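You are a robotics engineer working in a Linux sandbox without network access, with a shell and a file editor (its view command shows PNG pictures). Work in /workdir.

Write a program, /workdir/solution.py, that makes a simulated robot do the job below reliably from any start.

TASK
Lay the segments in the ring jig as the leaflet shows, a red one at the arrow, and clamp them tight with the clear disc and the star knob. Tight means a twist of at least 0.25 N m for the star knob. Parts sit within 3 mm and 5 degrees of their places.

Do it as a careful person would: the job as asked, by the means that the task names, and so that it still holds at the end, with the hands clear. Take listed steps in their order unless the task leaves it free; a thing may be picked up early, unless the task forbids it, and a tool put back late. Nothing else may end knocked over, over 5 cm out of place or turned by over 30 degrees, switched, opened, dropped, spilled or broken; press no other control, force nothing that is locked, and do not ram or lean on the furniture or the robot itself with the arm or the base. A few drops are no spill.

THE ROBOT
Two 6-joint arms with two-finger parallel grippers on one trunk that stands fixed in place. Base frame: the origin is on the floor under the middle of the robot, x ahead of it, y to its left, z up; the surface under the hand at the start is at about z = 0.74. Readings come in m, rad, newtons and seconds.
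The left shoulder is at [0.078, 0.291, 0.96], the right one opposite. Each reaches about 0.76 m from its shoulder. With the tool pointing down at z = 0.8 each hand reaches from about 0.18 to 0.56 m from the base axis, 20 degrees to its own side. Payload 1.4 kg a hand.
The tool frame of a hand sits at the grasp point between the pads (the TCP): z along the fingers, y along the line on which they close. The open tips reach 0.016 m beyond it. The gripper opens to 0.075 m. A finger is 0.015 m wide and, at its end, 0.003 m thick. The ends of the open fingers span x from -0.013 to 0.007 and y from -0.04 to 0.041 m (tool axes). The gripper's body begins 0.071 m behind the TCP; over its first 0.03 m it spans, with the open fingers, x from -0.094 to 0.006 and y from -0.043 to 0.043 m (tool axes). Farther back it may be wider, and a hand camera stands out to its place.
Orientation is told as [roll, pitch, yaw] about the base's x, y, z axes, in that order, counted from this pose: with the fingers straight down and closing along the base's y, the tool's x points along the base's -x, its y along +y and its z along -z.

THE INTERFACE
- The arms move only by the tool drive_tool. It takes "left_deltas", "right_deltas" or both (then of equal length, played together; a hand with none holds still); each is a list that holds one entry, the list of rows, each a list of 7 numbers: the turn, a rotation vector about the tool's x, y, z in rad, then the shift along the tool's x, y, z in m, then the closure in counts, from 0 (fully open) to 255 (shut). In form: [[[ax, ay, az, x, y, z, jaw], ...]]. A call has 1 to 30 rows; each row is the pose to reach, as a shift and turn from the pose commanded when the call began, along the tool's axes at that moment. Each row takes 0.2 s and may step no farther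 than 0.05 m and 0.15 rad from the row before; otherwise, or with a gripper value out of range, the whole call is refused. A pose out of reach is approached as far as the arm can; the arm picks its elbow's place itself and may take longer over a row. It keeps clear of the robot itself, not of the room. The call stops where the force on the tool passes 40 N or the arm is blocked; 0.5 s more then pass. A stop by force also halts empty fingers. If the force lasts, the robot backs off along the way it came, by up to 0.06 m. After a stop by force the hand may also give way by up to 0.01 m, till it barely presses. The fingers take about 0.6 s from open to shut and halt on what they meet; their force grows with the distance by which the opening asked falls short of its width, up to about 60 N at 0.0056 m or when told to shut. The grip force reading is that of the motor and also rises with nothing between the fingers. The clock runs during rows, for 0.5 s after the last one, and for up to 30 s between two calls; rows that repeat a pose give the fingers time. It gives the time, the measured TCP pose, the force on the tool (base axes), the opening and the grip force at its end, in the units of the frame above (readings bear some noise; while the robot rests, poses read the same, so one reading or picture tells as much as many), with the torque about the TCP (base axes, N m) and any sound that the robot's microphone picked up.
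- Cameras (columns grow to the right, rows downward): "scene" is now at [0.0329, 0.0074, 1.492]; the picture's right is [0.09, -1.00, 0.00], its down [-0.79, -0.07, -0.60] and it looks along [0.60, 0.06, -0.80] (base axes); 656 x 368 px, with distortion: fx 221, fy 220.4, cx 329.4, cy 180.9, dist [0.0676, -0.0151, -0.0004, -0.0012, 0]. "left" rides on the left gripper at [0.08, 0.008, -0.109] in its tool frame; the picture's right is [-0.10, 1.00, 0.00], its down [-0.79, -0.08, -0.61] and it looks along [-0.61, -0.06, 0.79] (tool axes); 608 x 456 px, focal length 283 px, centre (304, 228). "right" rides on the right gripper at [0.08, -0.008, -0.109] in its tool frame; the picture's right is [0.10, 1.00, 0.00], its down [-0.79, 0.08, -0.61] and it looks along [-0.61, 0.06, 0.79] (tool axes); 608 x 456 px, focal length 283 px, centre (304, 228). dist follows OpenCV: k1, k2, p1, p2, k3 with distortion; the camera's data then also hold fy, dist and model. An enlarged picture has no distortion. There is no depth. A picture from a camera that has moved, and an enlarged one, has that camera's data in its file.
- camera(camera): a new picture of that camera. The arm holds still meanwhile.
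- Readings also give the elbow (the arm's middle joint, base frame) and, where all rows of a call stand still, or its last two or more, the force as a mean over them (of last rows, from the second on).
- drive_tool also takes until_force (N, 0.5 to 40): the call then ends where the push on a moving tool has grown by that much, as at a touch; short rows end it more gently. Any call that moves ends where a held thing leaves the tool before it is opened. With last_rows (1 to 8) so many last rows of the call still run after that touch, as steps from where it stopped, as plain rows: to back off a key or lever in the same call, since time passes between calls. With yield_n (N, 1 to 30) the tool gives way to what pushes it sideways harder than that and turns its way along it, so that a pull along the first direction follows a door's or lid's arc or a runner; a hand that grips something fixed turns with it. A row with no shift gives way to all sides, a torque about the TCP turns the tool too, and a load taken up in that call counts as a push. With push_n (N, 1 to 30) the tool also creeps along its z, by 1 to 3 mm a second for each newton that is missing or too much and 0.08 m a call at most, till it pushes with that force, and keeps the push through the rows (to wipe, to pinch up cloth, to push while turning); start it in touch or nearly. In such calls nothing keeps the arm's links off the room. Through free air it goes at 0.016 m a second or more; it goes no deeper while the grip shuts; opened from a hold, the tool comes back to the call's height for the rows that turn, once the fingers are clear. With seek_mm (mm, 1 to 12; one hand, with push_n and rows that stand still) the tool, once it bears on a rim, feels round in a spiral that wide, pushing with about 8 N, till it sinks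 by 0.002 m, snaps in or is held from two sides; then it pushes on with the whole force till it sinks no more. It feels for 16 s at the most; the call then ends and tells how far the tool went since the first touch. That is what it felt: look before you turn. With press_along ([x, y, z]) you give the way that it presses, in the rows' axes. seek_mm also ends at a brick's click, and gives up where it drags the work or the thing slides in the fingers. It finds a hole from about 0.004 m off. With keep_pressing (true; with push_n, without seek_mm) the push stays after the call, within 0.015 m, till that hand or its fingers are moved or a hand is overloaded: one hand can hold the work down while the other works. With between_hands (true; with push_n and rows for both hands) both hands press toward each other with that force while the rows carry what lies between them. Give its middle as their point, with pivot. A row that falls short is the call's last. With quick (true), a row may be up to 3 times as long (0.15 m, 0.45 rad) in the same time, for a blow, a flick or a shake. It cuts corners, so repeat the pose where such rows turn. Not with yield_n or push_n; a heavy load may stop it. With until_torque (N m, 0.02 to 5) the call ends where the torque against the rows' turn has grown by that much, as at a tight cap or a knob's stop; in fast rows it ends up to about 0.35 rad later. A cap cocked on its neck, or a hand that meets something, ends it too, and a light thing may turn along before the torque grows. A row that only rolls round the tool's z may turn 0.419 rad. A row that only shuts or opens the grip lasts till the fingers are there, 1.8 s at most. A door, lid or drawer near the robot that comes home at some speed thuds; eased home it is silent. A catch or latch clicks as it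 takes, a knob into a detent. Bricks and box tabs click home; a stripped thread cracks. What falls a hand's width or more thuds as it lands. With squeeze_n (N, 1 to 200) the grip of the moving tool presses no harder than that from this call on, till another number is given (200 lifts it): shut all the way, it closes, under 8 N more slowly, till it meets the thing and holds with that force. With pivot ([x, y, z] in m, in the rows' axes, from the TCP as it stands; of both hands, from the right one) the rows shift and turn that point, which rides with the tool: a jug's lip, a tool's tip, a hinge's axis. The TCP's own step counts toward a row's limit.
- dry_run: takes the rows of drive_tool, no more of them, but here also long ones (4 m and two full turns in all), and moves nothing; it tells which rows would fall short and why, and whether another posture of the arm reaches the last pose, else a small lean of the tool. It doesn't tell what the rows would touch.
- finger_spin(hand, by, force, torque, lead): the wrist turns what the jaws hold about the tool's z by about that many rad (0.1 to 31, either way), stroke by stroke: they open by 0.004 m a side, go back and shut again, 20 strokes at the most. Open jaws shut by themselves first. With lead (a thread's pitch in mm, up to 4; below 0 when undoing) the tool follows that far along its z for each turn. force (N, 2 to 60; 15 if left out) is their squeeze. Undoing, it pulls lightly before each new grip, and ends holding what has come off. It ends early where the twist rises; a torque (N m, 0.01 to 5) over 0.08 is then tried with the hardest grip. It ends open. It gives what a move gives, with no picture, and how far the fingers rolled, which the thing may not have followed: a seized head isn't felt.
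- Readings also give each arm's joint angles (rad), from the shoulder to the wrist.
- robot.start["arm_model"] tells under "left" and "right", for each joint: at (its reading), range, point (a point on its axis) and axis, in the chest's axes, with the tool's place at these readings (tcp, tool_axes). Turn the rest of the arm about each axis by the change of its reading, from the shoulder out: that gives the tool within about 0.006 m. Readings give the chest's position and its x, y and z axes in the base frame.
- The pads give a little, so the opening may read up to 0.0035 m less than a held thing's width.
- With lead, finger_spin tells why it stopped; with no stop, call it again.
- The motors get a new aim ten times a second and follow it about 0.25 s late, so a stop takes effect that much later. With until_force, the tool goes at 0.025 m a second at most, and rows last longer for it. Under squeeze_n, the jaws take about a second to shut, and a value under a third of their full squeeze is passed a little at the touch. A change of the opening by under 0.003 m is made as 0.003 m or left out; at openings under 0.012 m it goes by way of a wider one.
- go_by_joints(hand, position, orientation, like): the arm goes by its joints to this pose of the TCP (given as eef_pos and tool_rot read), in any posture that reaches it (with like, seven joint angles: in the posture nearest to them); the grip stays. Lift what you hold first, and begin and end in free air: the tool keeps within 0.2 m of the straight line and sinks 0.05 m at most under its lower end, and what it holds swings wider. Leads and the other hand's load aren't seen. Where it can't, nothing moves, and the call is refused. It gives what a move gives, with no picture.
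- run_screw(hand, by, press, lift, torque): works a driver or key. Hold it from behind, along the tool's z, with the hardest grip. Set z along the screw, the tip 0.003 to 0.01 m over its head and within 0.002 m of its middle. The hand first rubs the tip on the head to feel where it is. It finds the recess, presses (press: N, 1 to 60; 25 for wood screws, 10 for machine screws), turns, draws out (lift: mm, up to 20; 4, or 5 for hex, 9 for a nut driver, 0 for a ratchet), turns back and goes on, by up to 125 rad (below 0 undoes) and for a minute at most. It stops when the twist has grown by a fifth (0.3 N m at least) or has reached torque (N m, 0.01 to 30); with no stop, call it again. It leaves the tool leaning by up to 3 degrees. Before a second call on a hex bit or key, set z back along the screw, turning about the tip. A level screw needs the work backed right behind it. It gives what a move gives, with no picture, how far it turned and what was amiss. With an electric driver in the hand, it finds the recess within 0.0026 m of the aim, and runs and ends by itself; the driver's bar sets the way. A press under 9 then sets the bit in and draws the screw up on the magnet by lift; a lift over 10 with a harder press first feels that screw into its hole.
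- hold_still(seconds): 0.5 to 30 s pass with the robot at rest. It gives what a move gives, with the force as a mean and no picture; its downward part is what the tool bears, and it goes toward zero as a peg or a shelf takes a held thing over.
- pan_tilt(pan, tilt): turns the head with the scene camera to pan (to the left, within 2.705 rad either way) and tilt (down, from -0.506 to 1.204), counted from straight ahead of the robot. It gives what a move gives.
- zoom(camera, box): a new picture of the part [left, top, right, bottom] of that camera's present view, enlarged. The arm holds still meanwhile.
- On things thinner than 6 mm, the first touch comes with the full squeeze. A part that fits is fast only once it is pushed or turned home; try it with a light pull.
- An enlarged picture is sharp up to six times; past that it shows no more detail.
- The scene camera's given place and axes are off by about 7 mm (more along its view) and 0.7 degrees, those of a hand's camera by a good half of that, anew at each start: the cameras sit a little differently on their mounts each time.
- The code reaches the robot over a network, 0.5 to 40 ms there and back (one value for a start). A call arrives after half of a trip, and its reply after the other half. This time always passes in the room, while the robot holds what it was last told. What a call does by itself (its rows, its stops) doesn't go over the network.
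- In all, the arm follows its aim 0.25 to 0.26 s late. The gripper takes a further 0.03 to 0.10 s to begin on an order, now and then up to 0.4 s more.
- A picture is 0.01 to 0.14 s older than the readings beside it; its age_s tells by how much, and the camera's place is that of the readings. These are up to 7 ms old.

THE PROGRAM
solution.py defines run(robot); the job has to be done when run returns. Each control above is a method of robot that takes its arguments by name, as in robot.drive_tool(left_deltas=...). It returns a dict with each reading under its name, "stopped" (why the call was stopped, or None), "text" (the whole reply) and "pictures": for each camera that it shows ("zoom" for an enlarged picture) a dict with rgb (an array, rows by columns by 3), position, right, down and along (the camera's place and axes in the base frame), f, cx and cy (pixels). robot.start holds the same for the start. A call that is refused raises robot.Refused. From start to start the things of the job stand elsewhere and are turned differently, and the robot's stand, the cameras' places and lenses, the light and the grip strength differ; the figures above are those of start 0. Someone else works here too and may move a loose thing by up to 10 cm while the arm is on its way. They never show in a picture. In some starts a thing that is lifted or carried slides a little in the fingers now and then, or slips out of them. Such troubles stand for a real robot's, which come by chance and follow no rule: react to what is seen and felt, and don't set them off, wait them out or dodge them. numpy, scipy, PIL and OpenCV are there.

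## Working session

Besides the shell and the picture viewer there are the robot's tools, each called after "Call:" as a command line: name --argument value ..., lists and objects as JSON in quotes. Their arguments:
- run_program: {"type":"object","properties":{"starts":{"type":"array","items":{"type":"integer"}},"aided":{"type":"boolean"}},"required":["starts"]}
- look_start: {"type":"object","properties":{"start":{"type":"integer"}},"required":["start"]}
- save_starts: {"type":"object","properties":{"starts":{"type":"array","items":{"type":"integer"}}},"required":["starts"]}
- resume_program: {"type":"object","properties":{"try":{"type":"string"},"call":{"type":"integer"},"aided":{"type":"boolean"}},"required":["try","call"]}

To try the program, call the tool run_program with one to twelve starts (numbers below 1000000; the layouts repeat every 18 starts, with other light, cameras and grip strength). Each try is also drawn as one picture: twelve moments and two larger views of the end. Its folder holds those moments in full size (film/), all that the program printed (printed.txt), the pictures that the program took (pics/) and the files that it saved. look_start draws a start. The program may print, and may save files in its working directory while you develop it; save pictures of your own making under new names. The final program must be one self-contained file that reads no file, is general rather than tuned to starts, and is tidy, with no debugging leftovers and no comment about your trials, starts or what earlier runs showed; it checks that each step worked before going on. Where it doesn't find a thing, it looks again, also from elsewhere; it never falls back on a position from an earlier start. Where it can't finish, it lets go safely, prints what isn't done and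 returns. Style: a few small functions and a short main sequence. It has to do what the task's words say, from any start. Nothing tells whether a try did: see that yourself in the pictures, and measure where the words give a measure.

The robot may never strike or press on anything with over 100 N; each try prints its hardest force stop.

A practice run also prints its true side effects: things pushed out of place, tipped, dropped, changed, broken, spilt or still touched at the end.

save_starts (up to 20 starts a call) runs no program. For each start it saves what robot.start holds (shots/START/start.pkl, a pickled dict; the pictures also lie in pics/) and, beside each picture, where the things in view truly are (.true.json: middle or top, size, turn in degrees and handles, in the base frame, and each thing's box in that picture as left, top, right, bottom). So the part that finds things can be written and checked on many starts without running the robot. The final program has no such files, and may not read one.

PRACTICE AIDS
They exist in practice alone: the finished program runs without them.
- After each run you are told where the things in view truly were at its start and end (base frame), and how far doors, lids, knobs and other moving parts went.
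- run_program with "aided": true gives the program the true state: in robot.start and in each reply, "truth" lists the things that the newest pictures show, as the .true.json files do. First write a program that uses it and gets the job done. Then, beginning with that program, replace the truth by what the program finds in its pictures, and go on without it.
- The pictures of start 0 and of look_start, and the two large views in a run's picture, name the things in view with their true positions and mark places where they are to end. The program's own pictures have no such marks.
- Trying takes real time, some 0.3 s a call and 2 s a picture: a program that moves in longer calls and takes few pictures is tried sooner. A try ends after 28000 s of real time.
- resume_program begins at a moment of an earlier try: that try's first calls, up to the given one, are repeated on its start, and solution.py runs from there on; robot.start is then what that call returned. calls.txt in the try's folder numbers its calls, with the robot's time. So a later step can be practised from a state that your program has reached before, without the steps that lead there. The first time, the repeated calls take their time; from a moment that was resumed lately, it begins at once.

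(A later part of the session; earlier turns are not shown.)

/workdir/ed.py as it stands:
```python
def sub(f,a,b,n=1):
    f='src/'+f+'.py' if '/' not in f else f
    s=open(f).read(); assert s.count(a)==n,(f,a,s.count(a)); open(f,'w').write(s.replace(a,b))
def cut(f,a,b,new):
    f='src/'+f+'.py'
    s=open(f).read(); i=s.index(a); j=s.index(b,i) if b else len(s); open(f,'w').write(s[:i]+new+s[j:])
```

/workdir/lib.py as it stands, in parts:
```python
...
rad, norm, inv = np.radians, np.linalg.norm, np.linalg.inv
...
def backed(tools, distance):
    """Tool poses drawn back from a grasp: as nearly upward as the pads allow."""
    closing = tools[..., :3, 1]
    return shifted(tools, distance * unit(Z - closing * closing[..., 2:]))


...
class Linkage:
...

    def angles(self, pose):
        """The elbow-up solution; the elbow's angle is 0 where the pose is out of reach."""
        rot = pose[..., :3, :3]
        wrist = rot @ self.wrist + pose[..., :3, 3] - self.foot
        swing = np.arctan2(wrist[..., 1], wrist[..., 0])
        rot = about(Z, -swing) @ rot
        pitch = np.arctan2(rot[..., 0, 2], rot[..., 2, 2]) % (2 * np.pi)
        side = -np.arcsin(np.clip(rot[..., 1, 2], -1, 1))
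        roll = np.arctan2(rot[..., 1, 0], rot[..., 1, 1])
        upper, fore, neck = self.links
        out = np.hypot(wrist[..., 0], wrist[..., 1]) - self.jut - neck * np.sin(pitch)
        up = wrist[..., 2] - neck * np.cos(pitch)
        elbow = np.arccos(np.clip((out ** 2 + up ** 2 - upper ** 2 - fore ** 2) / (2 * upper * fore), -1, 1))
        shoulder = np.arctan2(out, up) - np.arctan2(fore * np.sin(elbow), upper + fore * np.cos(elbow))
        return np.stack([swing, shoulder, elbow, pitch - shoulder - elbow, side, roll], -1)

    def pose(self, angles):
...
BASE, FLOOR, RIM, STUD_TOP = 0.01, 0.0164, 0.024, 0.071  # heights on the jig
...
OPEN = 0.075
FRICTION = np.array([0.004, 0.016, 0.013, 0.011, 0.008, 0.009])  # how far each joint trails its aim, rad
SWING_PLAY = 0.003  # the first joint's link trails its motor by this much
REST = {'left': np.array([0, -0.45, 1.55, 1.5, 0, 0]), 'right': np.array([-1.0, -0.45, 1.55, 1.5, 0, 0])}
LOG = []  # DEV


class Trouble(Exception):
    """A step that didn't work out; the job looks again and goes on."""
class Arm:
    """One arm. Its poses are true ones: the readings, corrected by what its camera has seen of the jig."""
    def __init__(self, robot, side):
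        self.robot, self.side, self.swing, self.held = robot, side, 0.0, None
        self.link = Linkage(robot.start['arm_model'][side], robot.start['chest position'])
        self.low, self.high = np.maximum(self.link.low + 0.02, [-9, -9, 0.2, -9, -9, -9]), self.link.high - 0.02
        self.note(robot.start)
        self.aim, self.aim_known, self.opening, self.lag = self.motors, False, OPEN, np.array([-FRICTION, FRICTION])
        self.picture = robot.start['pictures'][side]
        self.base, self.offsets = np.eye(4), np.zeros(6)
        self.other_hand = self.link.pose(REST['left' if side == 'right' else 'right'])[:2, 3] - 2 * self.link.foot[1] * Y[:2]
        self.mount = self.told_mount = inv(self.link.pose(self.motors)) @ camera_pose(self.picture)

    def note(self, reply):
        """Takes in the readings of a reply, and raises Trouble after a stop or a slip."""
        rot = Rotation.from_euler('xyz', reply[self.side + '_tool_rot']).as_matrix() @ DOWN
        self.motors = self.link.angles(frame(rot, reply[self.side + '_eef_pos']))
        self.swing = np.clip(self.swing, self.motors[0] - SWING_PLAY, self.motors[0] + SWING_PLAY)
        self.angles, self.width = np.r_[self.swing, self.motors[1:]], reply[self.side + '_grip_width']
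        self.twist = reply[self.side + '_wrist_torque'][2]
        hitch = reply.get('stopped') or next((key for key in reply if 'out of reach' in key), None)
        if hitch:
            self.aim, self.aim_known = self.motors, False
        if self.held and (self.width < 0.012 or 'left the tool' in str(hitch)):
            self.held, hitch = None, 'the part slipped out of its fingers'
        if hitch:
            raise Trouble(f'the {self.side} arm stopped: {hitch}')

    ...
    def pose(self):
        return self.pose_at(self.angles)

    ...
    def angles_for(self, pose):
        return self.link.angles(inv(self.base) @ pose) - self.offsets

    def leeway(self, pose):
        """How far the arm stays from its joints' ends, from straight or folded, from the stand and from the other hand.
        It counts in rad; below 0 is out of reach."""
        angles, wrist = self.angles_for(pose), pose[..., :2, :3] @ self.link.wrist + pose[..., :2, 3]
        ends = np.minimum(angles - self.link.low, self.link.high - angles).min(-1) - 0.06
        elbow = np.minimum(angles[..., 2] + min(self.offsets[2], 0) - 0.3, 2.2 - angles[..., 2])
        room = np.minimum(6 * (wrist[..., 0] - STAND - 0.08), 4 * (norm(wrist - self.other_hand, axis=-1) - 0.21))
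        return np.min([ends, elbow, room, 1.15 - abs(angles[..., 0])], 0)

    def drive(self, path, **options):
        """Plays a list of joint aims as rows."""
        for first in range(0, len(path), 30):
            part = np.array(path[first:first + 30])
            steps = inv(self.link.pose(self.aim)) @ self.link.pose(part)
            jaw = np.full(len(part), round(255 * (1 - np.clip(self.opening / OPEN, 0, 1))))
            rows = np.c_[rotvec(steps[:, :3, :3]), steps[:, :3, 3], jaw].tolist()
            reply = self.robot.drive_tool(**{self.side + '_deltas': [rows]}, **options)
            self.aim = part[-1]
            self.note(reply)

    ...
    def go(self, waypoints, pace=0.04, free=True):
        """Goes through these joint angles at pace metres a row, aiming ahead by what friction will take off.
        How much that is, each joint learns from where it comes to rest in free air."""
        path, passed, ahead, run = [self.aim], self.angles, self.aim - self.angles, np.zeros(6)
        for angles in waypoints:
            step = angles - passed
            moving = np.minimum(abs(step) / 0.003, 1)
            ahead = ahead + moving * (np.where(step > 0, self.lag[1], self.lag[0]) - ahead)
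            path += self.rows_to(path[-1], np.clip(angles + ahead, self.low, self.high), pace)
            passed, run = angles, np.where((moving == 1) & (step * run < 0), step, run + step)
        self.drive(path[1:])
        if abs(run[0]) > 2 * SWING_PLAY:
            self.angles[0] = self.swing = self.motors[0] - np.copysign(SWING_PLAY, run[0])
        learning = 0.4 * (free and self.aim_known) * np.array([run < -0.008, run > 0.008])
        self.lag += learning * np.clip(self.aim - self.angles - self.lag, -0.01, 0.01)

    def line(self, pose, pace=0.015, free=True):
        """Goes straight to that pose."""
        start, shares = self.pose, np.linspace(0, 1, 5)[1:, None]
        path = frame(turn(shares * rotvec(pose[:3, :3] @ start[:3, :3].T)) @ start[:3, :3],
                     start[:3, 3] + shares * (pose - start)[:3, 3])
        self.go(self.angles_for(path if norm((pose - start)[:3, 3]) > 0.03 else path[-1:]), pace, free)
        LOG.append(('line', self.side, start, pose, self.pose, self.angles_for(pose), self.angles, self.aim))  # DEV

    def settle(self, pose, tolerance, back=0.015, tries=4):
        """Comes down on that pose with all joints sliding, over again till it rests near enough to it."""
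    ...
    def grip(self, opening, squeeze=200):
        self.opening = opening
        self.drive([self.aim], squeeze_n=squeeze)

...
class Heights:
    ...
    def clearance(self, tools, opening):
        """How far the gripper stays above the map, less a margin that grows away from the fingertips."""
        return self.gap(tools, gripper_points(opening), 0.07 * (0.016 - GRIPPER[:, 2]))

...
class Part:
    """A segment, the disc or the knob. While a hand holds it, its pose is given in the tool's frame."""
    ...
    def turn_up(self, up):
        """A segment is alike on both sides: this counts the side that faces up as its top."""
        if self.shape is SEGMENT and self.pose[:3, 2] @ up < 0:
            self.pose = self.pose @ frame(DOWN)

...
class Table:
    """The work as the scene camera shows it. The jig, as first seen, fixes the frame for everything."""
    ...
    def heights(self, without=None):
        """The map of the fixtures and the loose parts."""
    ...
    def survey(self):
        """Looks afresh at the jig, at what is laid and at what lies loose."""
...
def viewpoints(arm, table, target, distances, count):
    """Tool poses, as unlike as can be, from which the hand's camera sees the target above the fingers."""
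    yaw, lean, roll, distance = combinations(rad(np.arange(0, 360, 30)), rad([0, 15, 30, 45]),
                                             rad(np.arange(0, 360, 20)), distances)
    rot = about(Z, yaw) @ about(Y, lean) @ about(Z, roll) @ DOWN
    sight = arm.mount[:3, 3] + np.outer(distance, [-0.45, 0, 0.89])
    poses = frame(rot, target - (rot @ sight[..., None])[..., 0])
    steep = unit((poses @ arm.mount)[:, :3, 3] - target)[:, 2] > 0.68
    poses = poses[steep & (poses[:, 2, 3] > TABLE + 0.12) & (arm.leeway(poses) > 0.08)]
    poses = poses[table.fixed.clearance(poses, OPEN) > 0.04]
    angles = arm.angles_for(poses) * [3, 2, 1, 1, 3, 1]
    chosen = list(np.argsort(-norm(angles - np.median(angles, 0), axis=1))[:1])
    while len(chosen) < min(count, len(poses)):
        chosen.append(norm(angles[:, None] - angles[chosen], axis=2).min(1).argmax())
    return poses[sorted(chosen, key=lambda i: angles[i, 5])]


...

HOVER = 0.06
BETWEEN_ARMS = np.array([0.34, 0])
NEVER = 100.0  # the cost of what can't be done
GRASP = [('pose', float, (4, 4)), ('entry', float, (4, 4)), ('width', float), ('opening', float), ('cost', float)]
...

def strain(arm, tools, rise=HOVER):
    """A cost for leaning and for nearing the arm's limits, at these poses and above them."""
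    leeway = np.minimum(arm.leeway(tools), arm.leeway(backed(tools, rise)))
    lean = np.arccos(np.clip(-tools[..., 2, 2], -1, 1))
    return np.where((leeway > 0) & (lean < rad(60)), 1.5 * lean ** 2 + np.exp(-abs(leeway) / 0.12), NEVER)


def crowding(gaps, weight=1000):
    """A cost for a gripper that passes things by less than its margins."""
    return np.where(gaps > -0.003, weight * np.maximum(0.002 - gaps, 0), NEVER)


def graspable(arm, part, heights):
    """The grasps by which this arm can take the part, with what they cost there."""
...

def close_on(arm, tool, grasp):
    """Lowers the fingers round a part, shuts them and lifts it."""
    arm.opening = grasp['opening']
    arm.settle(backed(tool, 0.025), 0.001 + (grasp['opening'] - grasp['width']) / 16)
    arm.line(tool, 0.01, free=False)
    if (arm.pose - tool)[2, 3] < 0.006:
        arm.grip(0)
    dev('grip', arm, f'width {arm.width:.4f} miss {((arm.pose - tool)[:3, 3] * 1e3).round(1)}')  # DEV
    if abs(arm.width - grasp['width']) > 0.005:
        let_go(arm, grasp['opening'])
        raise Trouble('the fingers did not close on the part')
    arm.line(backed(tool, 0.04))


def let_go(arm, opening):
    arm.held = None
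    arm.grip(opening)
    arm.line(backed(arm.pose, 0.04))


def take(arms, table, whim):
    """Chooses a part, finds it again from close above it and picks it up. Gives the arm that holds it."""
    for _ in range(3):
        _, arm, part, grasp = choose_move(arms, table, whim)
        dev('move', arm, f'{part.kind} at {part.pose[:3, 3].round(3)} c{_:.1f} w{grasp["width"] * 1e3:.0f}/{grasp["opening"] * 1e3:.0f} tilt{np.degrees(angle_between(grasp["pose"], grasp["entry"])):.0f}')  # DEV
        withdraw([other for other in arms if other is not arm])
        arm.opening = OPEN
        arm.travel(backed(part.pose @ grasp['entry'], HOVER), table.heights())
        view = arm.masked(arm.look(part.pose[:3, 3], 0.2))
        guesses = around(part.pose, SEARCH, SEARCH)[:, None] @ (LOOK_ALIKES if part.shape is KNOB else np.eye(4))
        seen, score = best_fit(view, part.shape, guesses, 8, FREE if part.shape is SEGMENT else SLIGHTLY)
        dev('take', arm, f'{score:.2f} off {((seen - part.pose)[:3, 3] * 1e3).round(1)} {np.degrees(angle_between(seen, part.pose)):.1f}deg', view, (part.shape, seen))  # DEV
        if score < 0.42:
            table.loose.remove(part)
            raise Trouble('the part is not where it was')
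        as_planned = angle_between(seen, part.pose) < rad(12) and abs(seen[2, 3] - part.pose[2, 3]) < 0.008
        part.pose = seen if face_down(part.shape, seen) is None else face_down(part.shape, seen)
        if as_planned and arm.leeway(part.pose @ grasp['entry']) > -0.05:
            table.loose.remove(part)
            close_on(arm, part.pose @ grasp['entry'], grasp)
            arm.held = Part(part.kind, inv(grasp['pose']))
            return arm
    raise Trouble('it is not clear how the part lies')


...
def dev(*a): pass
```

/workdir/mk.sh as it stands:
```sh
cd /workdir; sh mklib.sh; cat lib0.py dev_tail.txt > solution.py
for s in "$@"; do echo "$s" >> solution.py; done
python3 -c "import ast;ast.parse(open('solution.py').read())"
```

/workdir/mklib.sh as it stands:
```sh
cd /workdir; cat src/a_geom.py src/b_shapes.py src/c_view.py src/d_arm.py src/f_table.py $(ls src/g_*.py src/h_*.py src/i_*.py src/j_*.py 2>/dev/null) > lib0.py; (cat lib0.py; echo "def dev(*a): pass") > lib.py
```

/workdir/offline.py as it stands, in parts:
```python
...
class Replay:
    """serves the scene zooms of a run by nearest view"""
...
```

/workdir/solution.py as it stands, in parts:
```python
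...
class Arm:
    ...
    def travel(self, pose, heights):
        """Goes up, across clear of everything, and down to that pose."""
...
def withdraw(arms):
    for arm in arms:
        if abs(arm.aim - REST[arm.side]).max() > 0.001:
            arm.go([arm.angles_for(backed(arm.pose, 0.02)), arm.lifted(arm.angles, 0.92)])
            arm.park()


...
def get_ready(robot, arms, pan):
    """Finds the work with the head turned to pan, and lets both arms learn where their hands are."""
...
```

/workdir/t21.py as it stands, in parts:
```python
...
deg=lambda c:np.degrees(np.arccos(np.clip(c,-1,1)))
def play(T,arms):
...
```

```bash
cd /workdir && python3 - <<'E'
from ed import *
sub('a_geom', '''    def angles(self, pose):
        """The elbow-up solution; the elbow's angle is 0 where the pose is out of reach."""''',
'''    def angles(self, pose, bend=0):
        """The elbow-up solution. Where that would bend the elbow less than by bend, the arm falls short of the pose."""''')
sub('a_geom', '''(2 * upper * fore), -1, 1))''', '''(2 * upper * fore), -1, np.cos(bend)))''')
sub('d_arm', '''SWING_PLAY = 0.003  # the first joint's link trails its motor by this much
''', '''SWING_PLAY = 0.003  # the first joint's link trails its motor by this much
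STALL = 0.04  # friction alone can halt the tool this far short of its aim
BENT = 0.45  # with a straighter elbow than this the arm wanders and misreads forces
''')
sub('d_arm', '''        self.low, self.high = np.maximum(self.link.low + 0.02, [-9, -9, 0.2, -9, -9, -9]), self.link.high - 0.02
''', '''        self.low, self.high = self.link.low + 0.02, self.link.high - 0.02
''')
sub('d_arm', '''        if hitch:
            self.aim, self.aim_known = self.motors, False
''', '''        if hitch:
            short = norm((self.link.pose(self.aim) - self.link.pose(self.motors))[:3, 3])
            hitch = None if 'was blocked;' in hitch and short < STALL else hitch
            self.aim, self.aim_known = self.motors, self.aim_known and not hitch
''')
sub('d_arm', '''        return self.link.angles(inv(self.base) @ pose) - self.offsets
''', '''        return self.link.angles(inv(self.base) @ pose, BENT - 0.12 + self.offsets[2]) - self.offsets
''')
sub('d_arm', '''np.minimum(angles[..., 2] + min(self.offsets[2], 0) - 0.3, 2.2 - angles[..., 2])''', '''np.minimum(angles[..., 2] - BENT, 2.2 - angles[..., 2])''')
sub('d_arm', '''        """Plays a list of joint aims as rows."""
        for first in range(0, len(path), 30):''', '''        """Plays a list of joint aims as rows. Each call begins with the last row of the one before."""
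        for first in range(0, max(len(path) - 1, 1), 29):''')
sub('d_arm', '''np.clip(self.aim - self.angles - self.lag, -0.01, 0.01)''', '''np.clip(path[-1] - self.angles - self.lag, -0.01, 0.01)''')
cut('i_act', 'def close_on', 'def let_go', '''def close_on(arm, part, grasp):
    """Lowers the fingers round a part, shuts them and lifts it."""
    tool, arm.opening = part.pose @ grasp['entry'], grasp['opening']
    arm.settle(backed(tool, 0.025), 0.001 + (grasp['opening'] - grasp['width']) / 16)
    arm.line(tool, 0.01, free=False)
    if (arm.pose - tool)[2, 3] < 0.006:
        arm.grip(0)
    dev('grip', arm, f'width {arm.width:.4f} miss {((arm.pose - tool)[:3, 3] * 1e3).round(1)}')  # DEV
    if abs(arm.width - grasp['width']) > 0.005:
        let_go(arm, max(grasp['opening'], min(arm.width + 0.008, OPEN)))
        raise Trouble('the fingers did not close on the part')
    arm.held = Part(part.kind, inv(grasp['pose']))
    arm.line(backed(tool, 0.04))


''')
sub('i_act', '''            close_on(arm, part.pose @ grasp['entry'], grasp)
            arm.held = Part(part.kind, inv(grasp['pose']))
''', '''            close_on(arm, part, grasp)
''')
E
sh mklib.sh; cat > t61.py <<'E'
import sys, lib
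from t21 import *
runs={}
for f in sorted(glob.glob('runs/03[34]_start*')+glob.glob('runs/02[678]_start*')):
    runs.setdefault(int(f.split('start')[1])%18, f[5:])
for lay in map(int,sys.argv[1:]):
    o=f'{lay:2d} {runs[lay]}'
    for bent in (0.3,0.45,0.6):
        lib.BENT=bent
        r=Replay(runs[lay]); r.since=9
        T=Table(r,0); T.survey(); n=len(T.loose); arms=[Arm(R,x) for x in('left','right')]; out=play(T,arms)
        cs=[float(x.split()[1][1:]) for x in out if 'STUCK' not in x]
        o+=f' | {bent}: n{n} moves {len(out)} max {max(cs):.1f} mean {np.mean(cs):.1f} {out[-1] if "STUCK" in out[-1] else ""}'
    print(o,flush=True)
E
(OMP_NUM_THREADS=1 timeout 570 python3 t61.py 0 1 2 3 4 5 6 7 8 > v/a.txt 2>&1 &) ; OMP_NUM_THREADS=1 timeout 570 python3 t61.py 9 10 11 12 13 14 15 16 17 > v/b.txt 2>&1; sleep 5; cat v/a.txt v/b.txt
```

```text
 0 028_start54 | 0.3: n14 moves 21 max 5.4 mean 2.0  | 0.45: n14 moves 22 max 8.2 mean 2.3  | 0.6: n14 moves 22 max 8.5 mean 2.5 
 1 027_start37 | 0.3: n14 moves 19 max 6.0 mean 1.9  | 0.45: n14 moves 19 max 6.0 mean 2.0  | 0.6: n14 moves 20 max 6.1 mean 2.1 
 2 027_start38 | 0.3: n14 moves 20 max 4.4 mean 1.9  | 0.45: n14 moves 21 max 4.6 mean 1.9  | 0.6: n14 moves 23 max 8.1 mean 2.3 
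 3 026_start21 | 0.3: n14 moves 21 max 6.1 mean 2.1  | 0.45: n14 moves 21 max 6.1 mean 2.2  | 0.6: n14 moves 21 max 6.6 mean 2.4 
 4 027_start40 | 0.3: n14 moves 20 max 6.2 mean 2.0  | 0.45: n14 moves 20 max 6.3 mean 2.1  | 0.6: n14 moves 22 max 7.1 mean 2.2 
 5 027_start41 | 0.3: n14 moves 20 max 4.8 mean 1.7  | 0.45: n14 moves 19 max 5.0 mean 1.9  | 0.6: n14 moves 21 max 5.5 mean 2.0 
 6 027_start42 | 0.3: n14 moves 21 max 7.1 mean 2.2  | 0.45: n14 moves 21 max 6.2 mean 2.2  | 0.6: n14 moves 22 max 6.4 mean 2.2 
 9 027_start45 | 0.3: n14 moves 19 max 8.4 mean 2.0  | 0.45: n14 moves 20 max 15.2 mean 2.5  | 0.6: n14 moves 22 max 8.8 mean 2.2 
10 026_start28 | 0.3: n14 moves 19 max 9.2 mean 2.1  | 0.45: n14 moves 19 max 9.3 mean 2.3  | 0.6: n14 moves 19 max 10.0 mean 2.6 
11 026_start29 | 0.3: n14 moves 18 max 7.2 mean 1.8  | 0.45: n14 moves 19 max 7.2 mean 1.9  | 0.6: n14 moves 21 max 15.0 mean 2.7 
12 027_start48 | 0.3: n14 moves 40 max 43.9 mean 16.8  | 0.45: n14 moves 40 max 44.9 mean 17.2  | 0.6: n14 moves 8 max 6.4 mean 2.8 STUCK no dark part can be taken
13 027_start49 | 0.3: n14 moves 22 max 4.6 mean 1.7  | 0.45: n14 moves 22 max 4.7 mean 1.8  | 0.6: n14 moves 22 max 5.0 mean 1.9 
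14 026_start32 | 0.3: n14 moves 20 max 8.8 mean 2.2  | 0.45: n14 moves 22 max 8.9 mean 2.3  | 0.6: n14 moves 23 max 9.1 mean 2.4 
15 027_start51 | 0.3: n14 moves 17 max 5.9 mean 2.1  | 0.45: n14 moves 19 max 6.1 mean 2.2  | 0.6: n14 moves 22 max 15.1 mean 2.9 
```

```bash
cd /workdir && cat > t62.py <<'E'
import sys, lib
from t21 import *
run=sys.argv[1]
r=Replay(run); r.since=9
T=Table(r,0); T.survey(); arms=[Arm(R,x) for x in('left','right')]
print(run, len(T.loose))
for p in T.loose:
    if p.pose[0,3]>0.57:
        p.turn_up(Z); H=T.heights(without=p); o=f'{p.kind} {p.pose[:3,3]} tilt {deg(p.pose[2,2]):.0f}'
        for bent in (0.3,0.38,0.45,0.6):
            lib.BENT=bent
            for HH in (H,T.fixed):
                g=np.concatenate([graspable(a,p,HH) for a in arms]); o+=f' {"|" if HH is H else ""} {len(g)} c{g["cost"].min(initial=99):.1f}'
        print(o)
E
ls runs | grep -E "start(12|30|48|66|84|102)$" | tr '\n' ' '; for r in 027_start48 028_start66 033_start84 034_start102; do OMP_NUM_THREADS=1 python3 t62.py $r; done; grep -E "move" runs/027_start48/dev.txt | cut -c1-90 | head -12
```

```text
004_start12 009_start12 027_start48 028_start66 031_start66 033_start84 034_start102 027_start48 14
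red [ 0.604 -0.062  0.768] tilt 0 | 114 c2.0  123 c2.0 | 96 c2.2  105 c2.1 | 78 c2.2  87 c2.2 | 54 c2.4  54 c2.4
dark [0.643 0.057 0.754] tilt 90 | 17 c5.0  27 c3.7 | 0 c99.0  6 c4.1 | 0 c99.0  3 c6.1 | 0 c99.0  0 c99.0
pale [0.611 0.014 0.768] tilt 0 | 69 c1.5  75 c1.5 | 60 c1.8  66 c1.8 | 42 c2.0  48 c1.9 | 18 c2.1  21 c2.1
pale [0.617 0.151 0.768] tilt 0 | 117 c0.9  129 c0.9 | 114 c0.9  126 c0.9 | 114 c1.0  126 c1.0 | 114 c1.2  126 c1.2
028_start66 14
red [ 0.573 -0.061  0.768] tilt 0 | 177 c1.5  204 c1.4 | 162 c1.7  189 c1.5 | 138 c1.9  165 c1.8 | 129 c2.0  141 c2.0
dark [0.611 0.058 0.754] tilt 90 | 192 c1.4  237 c1.4 | 181 c1.6  226 c1.6 | 169 c2.0  214 c2.0 | 152 c4.1  185 c3.4
pale [0.584 0.152 0.768] tilt 0 | 261 c0.7  378 c0.7 | 201 c0.7  312 c0.7 | 150 c0.8  213 c0.8 | 150 c0.9  162 c0.9
pale [0.579 0.015 0.768] tilt 0 | 153 c1.2  213 c1.2 | 129 c1.2  186 c1.2 | 108 c1.3  153 c1.3 | 72 c1.4  108 c1.4
033_start84 14
red [ 0.601 -0.068  0.768] tilt 0 | 129 c2.0  138 c2.0 | 117 c2.2  126 c2.1 | 99 c2.2  108 c2.2 | 54 c2.3  54 c2.3
dark [0.64  0.051 0.754] tilt 90 | 34 c4.6  45 c3.5 | 0 c99.0  9 c3.8 | 0 c99.0  3 c5.8 | 0 c99.0  0 c99.0
pale [0.613 0.145 0.768] tilt 0 | 123 c0.9  135 c0.9 | 114 c0.9  126 c0.9 | 114 c1.0  126 c1.0 | 114 c1.2  126 c1.2
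pale [0.608 0.008 0.768] tilt 0 | 72 c1.3  81 c1.3 | 72 c1.5  78 c1.5 | 54 c1.7  60 c1.7 | 18 c2.0  21 c2.0
034_start102 14
red [ 0.599 -0.057  0.768] tilt 0 | 123 c1.9  132 c1.9 | 114 c2.0  123 c2.0 | 93 c2.1  102 c2.1 | 57 c2.3  66 c2.3
dark [0.637 0.062 0.754] tilt 90 | 140 c3.9  152 c3.4 | 97 c4.3  108 c3.5 | 12 c5.2  22 c3.8 | 0 c99.0  0 c99.0
pale [0.611 0.156 0.768] tilt 0 | 138 c0.9  150 c0.9 | 129 c0.9  141 c0.9 | 117 c0.9  129 c0.9 | 114 c1.1  126 c1.1
pale [0.605 0.019 0.768] tilt 0 | 72 c1.4  99 c1.4 | 66 c1.6  78 c1.6 | 54 c2.0  60 c1.9 | 18 c2.0  24 c2.0
[89 96s] move r red at [0.371 0.108 0.75 ] c1.6 w30/48 tilt0 
[99 112s] hold r 0.76 moved [-0.3  0.3 -2.7] 1.1deg d020_hold.jpg
[103 117s] hold r 0.80 moved [-1.1  0.1  0.7] 0.3deg d021_hold.jpg
[107 123s] hold r 0.78 moved [-0.5 -0.1 -0.3] 0.3deg d023_hold.jpg
[117 134s] move r red at [0.515 0.026 0.768] c2.3 w30/48 tilt0 
[128 153s] hold r 0.81 moved [ 0.   0.4 -2.5] 0.2deg d028_hold.jpg
[132 159s] hold r 0.82 moved [-0.7 -0.   0. ] 0.5deg d029_hold.jpg
[135 162s] hold r 0.75 moved [-0.9 -0.   0.1] 0.4deg d031_hold.jpg
[145 172s] move r red at [ 0.604 -0.062  0.768] c5.2 w38/56 tilt0 
[158 200s] hold r 0.68 moved [1.4 0.8 0.8] 1.9deg d036_hold.jpg
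[169 214s] move r red at [ 0.335 -0.151  0.75 ] c1.0 w30/48 tilt0 
[179 228s] hold r 0.76 moved [-1.5  0.4  0.7] 0.5deg d039_hold.jpg
```

```bash
cd /workdir && python3 - <<'E'
from ed import *
sub('d_arm', '''BENT = 0.45  # with a straighter elbow than this the arm wanders and misreads forces
''', '')
sub('d_arm', 'BENT - 0.12 + self.offsets[2])', '0.2 + max(self.offsets[2], 0))')
sub('d_arm', '''np.minimum(angles[..., 2] - BENT, 2.2 - angles[..., 2])''', '''np.minimum(angles[..., 2] + min(self.offsets[2], 0) - 0.3, 2.2 - angles[..., 2])''')
cut('h_plan', 'def strain', 'def crowding', '''def strain(arm, tools, rise=HOVER):
    """A cost for leaning, for stretching and for nearing the arm's limits, at these poses and above them."""
    above = backed(tools, rise)
    leeway = np.minimum(arm.leeway(tools), arm.leeway(above))
    lean, stretch = np.arccos(np.clip(-tools[..., 2, 2], -1, 1)), np.maximum(BENT - arm.angles_for(above)[..., 2], 0)
    return np.where((leeway > 0) & (lean < rad(60)), 1.5 * lean ** 2 + 10 * stretch + np.exp(-abs(leeway) / 0.12), NEVER)


''')
sub('h_plan', '''HOVER = 0.06
''', '''HOVER = 0.06
BENT = 0.55  # with a straighter elbow than this the arm wanders and misreads forces
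''')
sub('g_cal', '''(arm.leeway(poses) > 0.08)]''', '''(arm.leeway(poses) > 0.08)]
    poses = poses[arm.angles_for(poses)[:, 2] > BENT]''')
sub('g_cal', '''    poses = poses[arm.angles_for(poses)[:, 2] > BENT]
    poses = poses[table.fixed.clearance(poses, OPEN) > 0.04]''', '''    poses = poses[(arm.angles_for(poses)[:, 2] > BENT) & (table.fixed.clearance(poses, OPEN) > 0.04)]''')
sub('h_plan', '''BENT = 0.55  # with a straighter elbow than this the arm wanders and misreads forces
''', '')
sub('d_arm', '''STALL = 0.04 ''', '''BENT = 0.55  # with a straighter elbow than this the arm wanders and misreads forces
STALL = 0.04 ''')
E
sh mklib.sh; cat > t63.py <<'E'
import sys, lib
from t21 import *
for run in sys.argv[1:]:
    r=Replay(run); r.since=9
    T=Table(r,0); T.survey(); arms=[Arm(R,x) for x in('left','right')]; o=run
    for bent in (0.0,0.55):
        lib.BENT=bent
        o+=f' | {bent}: '+' '.join(str(len(viewpoints(a,T,T.jig[:3,3]+RIM*Z,(0.22,0.27,0.32),9999))) for a in arms)
        o+=' search '+' '.join(str(len(viewpoints(a,T,T.jig[:3,3]+s,(0.38,0.44),9999))) for a,s in ((arms[0], 0.25 * Y), (arms[1], -0.25 * Y), (arms[1], -0.1 * X)))
    print(o,flush=True)
E
OMP_NUM_THREADS=1 timeout 570 python3 t63.py 034_start{100,101,102,103,104,105,106,107,108,109,110,111} 027_start{40,41,42,44,45} 2>&1 | tail -20
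```

```text
034_start100 | 0.0: 94 263 search 143 195 212 | 0.55: 78 263 search 143 195 212
034_start101 | 0.0: 142 183 search 176 204 159 | 0.55: 128 183 search 176 204 159
034_start102 | 0.0: 16 340 search 122 133 243 | 0.55: 11 340 search 121 133 243
034_start103 | 0.0: 31 479 search 133 143 208 | 0.55: 29 479 search 133 143 208
034_start104 | 0.0: 24 491 search 123 136 202 | 0.55: 19 491 search 123 136 202
034_start105 | 0.0: 50 358 search 134 159 220 | 0.55: 41 358 search 134 159 220
034_start106 | 0.0: 61 442 search 134 207 216 | 0.55: 51 442 search 134 207 216
034_start107 | 0.0: 51 431 search 135 190 214 | 0.55: 44 431 search 135 190 214
034_start108 | 0.0: 64 467 search 133 216 204 | 0.55: 50 467 search 133 216 204
034_start109 | 0.0: 21 492 search 123 134 194 | 0.55: 20 492 search 123 134 194
034_start110 | 0.0: 51 439 search 136 189 213 | 0.55: 41 439 search 136 189 213
034_start111 | 0.0: 29 476 search 134 139 197 | 0.55: 29 476 search 134 139 197
027_start40 | 0.0: 19 468 search 120 138 215 | 0.55: 14 468 search 120 138 215
027_start41 | 0.0: 73 425 search 134 211 210 | 0.55: 58 425 search 134 211 210
027_start42 | 0.0: 29 510 search 132 174 183 | 0.55: 28 510 search 132 174 183
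027_start44 | 0.0: 51 431 search 135 195 214 | 0.55: 50 431 search 135 195 214
027_start45 | 0.0: 93 335 search 140 211 215 | 0.55: 77 335 search 140 211 215
```

```bash
cd /workdir && python3 - <<'E'
from ed import *
sub('g_cal', '''    poses = poses[(arm.angles_for(poses)[:, 2] > BENT) & (table.fixed.clearance(poses, OPEN) > 0.04)]''', '''    poses = poses[table.fixed.clearance(poses, OPEN) > 0.04]''')
sub('d_arm', '''BENT = 0.55  # with a straighter elbow than this the arm wanders and misreads forces
''', '')
sub('h_plan', '''HOVER = 0.06
''', '''HOVER = 0.06
BENT = 0.55  # with a straighter elbow than this the arm wanders and misreads forces
''')
E
sh mk.sh; cat >> solution.py <<'E'
def _run(robot):
    arms = [Arm(robot, side) for side in ('left', 'right')]
    withdraw(arms)
    table = get_ready(robot, arms, -0.15)
    print([a.lag.round(3).tolist() for a in arms], [a.offsets.round(3) for a in arms])
    for arm, aside in ((arms[0], 0.25 * Y), (arms[1], -0.25 * Y), (arms[1], -0.1 * X)):
        for pose in viewpoints(arm, table, table.jig[:3, 3] + aside, (0.38, 0.44), 2):
            try:
                arm.travel(pose, table.heights())
            except Trouble as e:
                print('TROUBLE', e, arm.angles_for(pose).round(2), arm.motors.round(2), pose[:3, 3].round(2), arm.low.round(2), arm.high.round(2))
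        try:
            withdraw([arm])
        except Trouble as e:
            print('TROUBLE withdraw', e, arm.angles_for(pose).round(2), arm.motors.round(2), pose[:3, 3].round(2))
            withdraw([arm])
E
```

```text
(no output)
```

Call:
run_program --starts '[110,204]'

```text
start 110: the program ran to its end; ended at 169 s after 115 calls; force stops 0; side effects: none; picture: runs/043_start110/film.png
truly, at the start (base frame, m): ring jig middle [0.48, -0.14, 0.775], turned -90.0 degrees; red wood segment middle [0.497, 0.105, 0.768], turned 80.0 degrees; pale wood segment middle [0.393, 0.261, 0.763], turned -49.0 degrees; dark wood segment middle [0.565, 0.17, 0.768], turned -125.0 degrees; pale wood segment middle [0.334, -0.015, 0.75], turned 156.0 degrees; red wood segment middle [0.422, 0.155, 0.768], turned -90.0 degrees; pale wood segment middle [0.557, 0.099, 0.768], turned -93.0 degrees; dark wood segment middle [0.494, 0.327, 0.75], turned -20.0 degrees; pale wood segment middle [0.471, 0.045, 0.768], turned -34.0 degrees; red wood segment middle [0.56, 0.035, 0.768], turned -80.0 degrees; pale wood segment middle [0.473, 0.165, 0.768], turned -111.0 degrees; dark wood segment middle [0.346, 0.075, 0.75], turned 90.0 degrees; pale wood segment middle [0.549, 0.251, 0.768], turned 119.0 degrees; press disc middle [0.532, -0.472, 0.769], turned 91.0 degrees; star knob middle [0.45, -0.325, 0.769], turned -91.0 degrees; segment board middle [0.489, 0.127, 0.749], turned -87.0 degrees
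truly, at the end (base frame, m): ring jig middle [0.48, -0.14, 0.775], turned -90.0 degrees; red wood segment middle [0.497, 0.105, 0.768], turned 80.0 degrees; pale wood segment middle [0.393, 0.261, 0.763], turned -49.0 degrees; dark wood segment middle [0.565, 0.17, 0.768], turned -125.0 degrees; pale wood segment middle [0.334, -0.015, 0.75], turned 156.0 degrees; red wood segment middle [0.422, 0.155, 0.768], turned -90.0 degrees; pale wood segment middle [0.557, 0.099, 0.768], turned -93.0 degrees; dark wood segment middle [0.494, 0.327, 0.75], turned -20.0 degrees; pale wood segment middle [0.471, 0.045, 0.768], turned -34.0 degrees; red wood segment middle [0.56, 0.035, 0.768], turned -80.0 degrees; pale wood segment middle [0.473, 0.165, 0.768], turned -111.0 degrees; dark wood segment middle [0.346, 0.075, 0.75], turned 90.0 degrees; pale wood segment middle [0.549, 0.251, 0.768], turned 119.0 degrees; press disc middle [0.532, -0.472, 0.769], turned 91.0 degrees; star knob middle [0.45, -0.325, 0.769], turned -91.0 degrees; press board middle [0.488, -0.421, 0.753], turned -91.0 degrees
[[[-0.003, -0.018, -0.011, -0.017, -0.009, -0.003], [0.008, 0.016, 0.012, 0.013, 0.013, 0.01]], [[-0.008, -0.008, -0.012, -0.011, -0.007, -0.007], [0.01, 0.012, 0.012, 0.01, 0.011, 0.007]]] [array([ 0.005,  0.004, -0.002,  0.028, -0.006,  0.05 ]), array([-0.007, -0.019,  0.004,  0.172, -0.034, -0.031])]

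start 204: the program ran to its end; ended at 162 s after 116 calls; force stops 0; side effects: none; picture: runs/043_start204/film.png
truly, at the start (base frame, m): ring jig middle [0.464, -0.203, 0.775], turned 88.0 degrees; red wood segment middle [0.497, 0.035, 0.768], turned -99.0 degrees; pale wood segment middle [0.414, 0.182, 0.768], turned 27.0 degrees; dark wood segment middle [0.629, 0.107, 0.754], turned 88.0 degrees; pale wood segment middle [0.348, -0.048, 0.75], turned -8.0 degrees; red wood segment middle [0.376, 0.148, 0.755], turned 63.0 degrees; pale wood segment middle [0.591, 0.03, 0.768], turned -173.0 degrees; dark wood segment middle [0.503, 0.163, 0.768], turned -89.0 degrees; pale wood segment middle [0.494, -0.029, 0.768], turned -93.0 degrees; red wood segment middle [0.56, -0.032, 0.768], turned -86.0 degrees; pale wood segment middle [0.5, 0.099, 0.768], turned -96.0 degrees; dark wood segment middle [0.418, 0.044, 0.768], turned -18.0 degrees; pale wood segment middle [0.563, 0.233, 0.754], turned 162.0 degrees; press disc middle [0.52, -0.504, 0.769], turned -166.0 degrees; star knob middle [0.408, -0.351, 0.769], turned -5.0 degrees; segment board middle [0.498, 0.067, 0.749], turned -93.0 degrees
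truly, at the end (base frame, m): ring jig middle [0.464, -0.203, 0.775], turned 88.0 degrees; red wood segment middle [0.497, 0.035, 0.768], turned -99.0 degrees; pale wood segment middle [0.414, 0.182, 0.768], turned 27.0 degrees; dark wood segment middle [0.629, 0.107, 0.754], turned 88.0 degrees; pale wood segment middle [0.348, -0.048, 0.75], turned -8.0 degrees; red wood segment middle [0.376, 0.148, 0.755], turned 63.0 degrees; pale wood segment middle [0.591, 0.03, 0.768], turned -173.0 degrees; dark wood segment middle [0.503, 0.163, 0.768], turned -89.0 degrees; pale wood segment middle [0.494, -0.029, 0.768], turned -93.0 degrees; red wood segment middle [0.56, -0.032, 0.768], turned -86.0 degrees; pale wood segment middle [0.5, 0.099, 0.768], turned -96.0 degrees; dark wood segment middle [0.418, 0.044, 0.768], turned -18.0 degrees; pale wood segment middle [0.563, 0.233, 0.754], turned 162.0 degrees; press disc middle [0.52, -0.504, 0.769], turned -166.0 degrees; star knob middle [0.408, -0.351, 0.769], turned -5.0 degrees
[[[-0.007, -0.012, -0.017, -0.008, -0.01, -0.009], [0.007, 0.021, 0.008, 0.014, 0.009, 0.006]], [[-0.011, -0.018, -0.016, -0.013, -0.014, -0.01], [0.008, 0.016, 0.018, 0.009, 0.011, 0.006]]] [array([-0.005,  0.001,  0.008,  0.022, -0.033,  0.056]), array([ 0.001,  0.005,  0.017, -0.046, -0.012, -0.001])]
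```

```bash
cd /workdir && sh mk.sh
```

```text
(no output)
```

Call:
run_program --starts '[110,204,210]'

```text
start 110: the program ran to its end; ended at 1463 s after 1010 calls; force stops 0; side effects: none; picture: runs/044_start110/film.png
truly, at the start (base frame, m): ring jig middle [0.48, -0.14, 0.775], turned -90.0 degrees; red wood segment middle [0.497, 0.105, 0.768], turned 80.0 degrees; pale wood segment middle [0.393, 0.261, 0.763], turned -49.0 degrees; dark wood segment middle [0.565, 0.17, 0.768], turned -125.0 degrees; pale wood segment middle [0.334, -0.015, 0.75], turned 156.0 degrees; red wood segment middle [0.422, 0.155, 0.768], turned -90.0 degrees; pale wood segment middle [0.557, 0.099, 0.768], turned -93.0 degrees; dark wood segment middle [0.494, 0.327, 0.75], turned -20.0 degrees; pale wood segment middle [0.471, 0.045, 0.768], turned -34.0 degrees; red wood segment middle [0.56, 0.035, 0.768], turned -80.0 degrees; pale wood segment middle [0.473, 0.165, 0.768], turned -111.0 degrees; dark wood segment middle [0.346, 0.075, 0.75], turned 90.0 degrees; pale wood segment middle [0.549, 0.251, 0.768], turned 119.0 degrees; press disc middle [0.532, -0.472, 0.769], turned 91.0 degrees; star knob middle [0.45, -0.325, 0.769], turned -91.0 degrees; segment board middle [0.489, 0.127, 0.749], turned -87.0 degrees
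truly, at the end (base frame, m): ring jig middle [0.48, -0.14, 0.775], turned -90.0 degrees; red wood segment middle [0.416, -0.14, 0.766], turned 90.0 degrees; pale wood segment middle [0.425, -0.109, 0.766], turned 60.0 degrees; dark wood segment middle [0.448, -0.086, 0.766], turned 30.0 degrees; pale wood segment middle [0.481, -0.204, 0.766], turned 180.0 degrees; red wood segment middle [0.511, -0.085, 0.766], turned -30.0 degrees; pale wood segment middle [0.535, -0.172, 0.766], turned -120.0 degrees; dark wood segment middle [0.543, -0.14, 0.766], turned 90.0 degrees; pale wood segment middle [0.425, -0.172, 0.766], turned 120.0 degrees; red wood segment middle [0.511, -0.195, 0.766], turned -150.0 degrees; pale wood segment middle [0.48, -0.077, 0.766], turned 0.0 degrees; dark wood segment middle [0.448, -0.195, 0.766], turned -30.0 degrees; pale wood segment middle [0.534, -0.109, 0.766], turned -60.0 degrees; press disc middle [0.479, -0.14, 0.787], turned -60.0 degrees; star knob middle [0.48, -0.14, 0.809], turned -170.0 degrees; segment board middle [0.489, 0.127, 0.749], turned -87.0 degrees
Done: the ring is laid and clamped.

start 204: the program ran to its end; ended at 1405 s after 995 calls; force stops 0; side effects: none; picture: runs/044_start204/film.png
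truly, at the start (base frame, m): ring jig middle [0.464, -0.203, 0.775], turned 88.0 degrees; red wood segment middle [0.497, 0.035, 0.768], turned -99.0 degrees; pale wood segment middle [0.414, 0.182, 0.768], turned 27.0 degrees; dark wood segment middle [0.629, 0.107, 0.754], turned 88.0 degrees; pale wood segment middle [0.348, -0.048, 0.75], turned -8.0 degrees; red wood segment middle [0.376, 0.148, 0.755], turned 63.0 degrees; pale wood segment middle [0.591, 0.03, 0.768], turned -173.0 degrees; dark wood segment middle [0.503, 0.163, 0.768], turned -89.0 degrees; pale wood segment middle [0.494, -0.029, 0.768], turned -93.0 degrees; red wood segment middle [0.56, -0.032, 0.768], turned -86.0 degrees; pale wood segment middle [0.5, 0.099, 0.768], turned -96.0 degrees; dark wood segment middle [0.418, 0.044, 0.768], turned -18.0 degrees; pale wood segment middle [0.563, 0.233, 0.754], turned 162.0 degrees; press disc middle [0.52, -0.504, 0.769], turned -166.0 degrees; star knob middle [0.408, -0.351, 0.769], turned -5.0 degrees; segment board middle [0.498, 0.067, 0.749], turned -93.0 degrees
truly, at the end (base frame, m): ring jig middle [0.464, -0.203, 0.775], turned 88.0 degrees; red wood segment middle [0.527, -0.205, 0.766], turned -92.0 degrees; pale wood segment middle [0.466, -0.14, 0.766], turned -2.0 degrees; dark wood segment middle [0.495, -0.259, 0.766], turned 28.0 degrees; pale wood segment middle [0.411, -0.17, 0.766], turned 58.0 degrees; red wood segment middle [0.431, -0.257, 0.766], turned -31.0 degrees; pale wood segment middle [0.408, -0.233, 0.766], turned 119.0 degrees; dark wood segment middle [0.401, -0.201, 0.766], turned 89.0 degrees; pale wood segment middle [0.517, -0.236, 0.766], turned -122.0 degrees; red wood segment middle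 [0.434, -0.147, 0.766], turned 29.0 degrees; pale wood segment middle [0.52, -0.173, 0.766], turned -62.0 degrees; dark wood segment middle [0.497, -0.15, 0.766], turned -32.0 degrees; pale wood segment middle [0.463, -0.266, 0.766], turned -2.0 degrees; press disc middle [0.465, -0.203, 0.787], turned 68.0 degrees; star knob middle [0.464, -0.203, 0.809], turned 176.0 degrees
Done: the ring is laid and clamped.

start 210: the program ran to its end; ended at 1463 s after 1045 calls; force stops 0; side effects: none; picture: runs/044_start210/film.png
truly, at the start (base frame, m): ring jig middle [0.512, -0.231, 0.775], turned 0.0 degrees; red wood segment middle [0.505, 0.025, 0.768], turned -100.0 degrees; pale wood segment middle [0.504, 0.215, 0.754], turned 137.0 degrees; dark wood segment middle [0.633, 0.056, 0.754], turned 66.0 degrees; pale wood segment middle [0.348, -0.056, 0.75], turned -141.0 degrees; red wood segment middle [0.361, 0.108, 0.75], turned -156.0 degrees; pale wood segment middle [0.6, 0.013, 0.768], turned -164.0 degrees; dark wood segment middle [0.54, 0.154, 0.768], turned -68.0 degrees; pale wood segment middle [0.49, -0.052, 0.768], turned -29.0 degrees; red wood segment middle [0.593, -0.063, 0.768], turned -53.0 degrees; pale wood segment middle [0.545, 0.091, 0.768], turned 161.0 degrees; dark wood segment middle [0.439, 0.03, 0.768], turned -100.0 degrees; pale wood segment middle [0.607, 0.15, 0.768], turned -33.0 degrees; press disc middle [0.48, -0.556, 0.769], turned -20.0 degrees; star knob middle [0.455, -0.42, 0.769], turned -89.0 degrees; segment board middle [0.508, 0.057, 0.749], turned -94.0 degrees
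truly, at the end (base frame, m): ring jig middle [0.512, -0.231, 0.775], turned 0.0 degrees; red wood segment middle [0.512, -0.295, 0.766], turned -180.0 degrees; pale wood segment middle [0.574, -0.231, 0.766], turned 90.0 degrees; dark wood segment middle [0.567, -0.262, 0.766], turned 60.0 degrees; pale wood segment middle [0.48, -0.286, 0.766], turned 150.0 degrees; red wood segment middle [0.457, -0.199, 0.766], turned -120.0 degrees; pale wood segment middle [0.544, -0.176, 0.766], turned -30.0 degrees; dark wood segment middle [0.512, -0.168, 0.766], turned 0.0 degrees; pale wood segment middle [0.48, -0.177, 0.766], turned 30.0 degrees; red wood segment middle [0.567, -0.199, 0.766], turned -60.0 degrees; pale wood segment middle [0.449, -0.231, 0.766], turned 90.0 degrees; dark wood segment middle [0.457, -0.263, 0.766], turned 120.0 degrees; pale wood segment middle [0.543, -0.286, 0.766], turned -150.0 degrees; press disc middle [0.512, -0.231, 0.787], turned -142.0 degrees; star knob middle [0.512, -0.231, 0.809], turned -88.0 degrees
Trying again: the right arm stopped: the part slipped out of its fingers
Done: the ring is laid and clamped.
```

```bash
cd /workdir; for s in 110 204 210; do echo "== $s"; grep -E "REPLY|TROUBLE|tight" runs/044_start$s/dev.txt | cut -c1-200; done; diff -r src src_034 | grep -c '^[<>]'; diff -r src_034 src
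```

```text
== 110
[1003 1454s] tight r 222 [0.14, 0.11, 0.07, 0.15, 0.19, 0.34, 0.49, 0.7] 0.06 
== 204
[988 1398s] tight r 222 [0.06, 0.08, 0.09, 0.16, 0.15, 0.29, 0.32, 0.66] 0.05 
== 210
[698 996s] REPLY drive_tool stopped in row 4 (right hand): the held thing left the tool; the commanded pose is now the measured one []
[698 996s] TROUBLE  the right arm stopped: the part slipped out of its fingers 
[1038 1455s] tight r 222 [0.08, 0.07, 0.08, 0.09, 0.21, 0.37, 0.45, 0.65] 0.06 
41
diff -r src_034/a_geom.py src/a_geom.py
101,102c101,102
<     def angles(self, pose):
<         """The elbow-up solution; the elbow's angle is 0 where the pose is out of reach."""
---
>     def angles(self, pose, bend=0):
>         """The elbow-up solution. Where that would bend the elbow less than by bend, the arm falls short of the pose."""
113c113
<         elbow = np.arccos(np.clip((out ** 2 + up ** 2 - upper ** 2 - fore ** 2) / (2 * upper * fore), -1, 1))
---
>         elbow = np.arccos(np.clip((out ** 2 + up ** 2 - upper ** 2 - fore ** 2) / (2 * upper * fore), -1, np.cos(bend)))
diff -r src_034/d_arm.py src/d_arm.py
7a8
> STALL = 0.04  # friction alone can halt the tool this far short of its aim
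22c23
<         self.low, self.high = np.maximum(self.link.low + 0.02, [-9, -9, 0.2, -9, -9, -9]), self.link.high - 0.02
---
>         self.low, self.high = self.link.low + 0.02, self.link.high - 0.02
39c40,42
<             self.aim, self.aim_known = self.motors, False
---
>             short = norm((self.link.pose(self.aim) - self.link.pose(self.motors))[:3, 3])
>             hitch = None if 'was blocked;' in hitch and short < STALL else hitch
>             self.aim, self.aim_known = self.motors, self.aim_known and not hitch
53c56
<         return self.link.angles(inv(self.base) @ pose) - self.offsets
---
>         return self.link.angles(inv(self.base) @ pose, 0.2 + max(self.offsets[2], 0)) - self.offsets
65,66c68,69
<         """Plays a list of joint aims as rows."""
<         for first in range(0, len(path), 30):
---
>         """Plays a list of joint aims as rows. Each call begins with the last row of the one before."""
>         for first in range(0, max(len(path) - 1, 1), 29):
95c98
<         self.lag += learning * np.clip(self.aim - self.angles - self.lag, -0.01, 0.01)
---
>         self.lag += learning * np.clip(path[-1] - self.angles - self.lag, -0.01, 0.01)
diff -r src_034/h_plan.py src/h_plan.py
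5a6
> BENT = 0.55  # with a straighter elbow than this the arm wanders and misreads forces
55,58c56,60
<     """A cost for leaning and for nearing the arm's limits, at these poses and above them."""
<     leeway = np.minimum(arm.leeway(tools), arm.leeway(backed(tools, rise)))
<     lean = np.arccos(np.clip(-tools[..., 2, 2], -1, 1))
<     return np.where((leeway > 0) & (lean < rad(60)), 1.5 * lean ** 2 + np.exp(-abs(leeway) / 0.12), NEVER)
---
>     """A cost for leaning, for stretching and for nearing the arm's limits, at these poses and above them."""
>     above = backed(tools, rise)
>     leeway = np.minimum(arm.leeway(tools), arm.leeway(above))
>     lean, stretch = np.arccos(np.clip(-tools[..., 2, 2], -1, 1)), np.maximum(BENT - arm.angles_for(above)[..., 2], 0)
>     return np.where((leeway > 0) & (lean < rad(60)), 1.5 * lean ** 2 + 10 * stretch + np.exp(-abs(leeway) / 0.12), NEVER)
diff -r src_034/i_act.py src/i_act.py
38c38
< def close_on(arm, tool, grasp):
---
> def close_on(arm, part, grasp):
40c40
<     arm.opening = grasp['opening']
---
>     tool, arm.opening = part.pose @ grasp['entry'], grasp['opening']
47c47
<         let_go(arm, grasp['opening'])
---
>         let_go(arm, max(grasp['opening'], min(arm.width + 0.008, OPEN)))
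48a49
>     arm.held = Part(part.kind, inv(grasp['pose']))
77,78c78
<             close_on(arm, part.pose @ grasp['entry'], grasp)
<             arm.held = Part(part.kind, inv(grasp['pose']))
---
>             close_on(arm, part, grasp)
```

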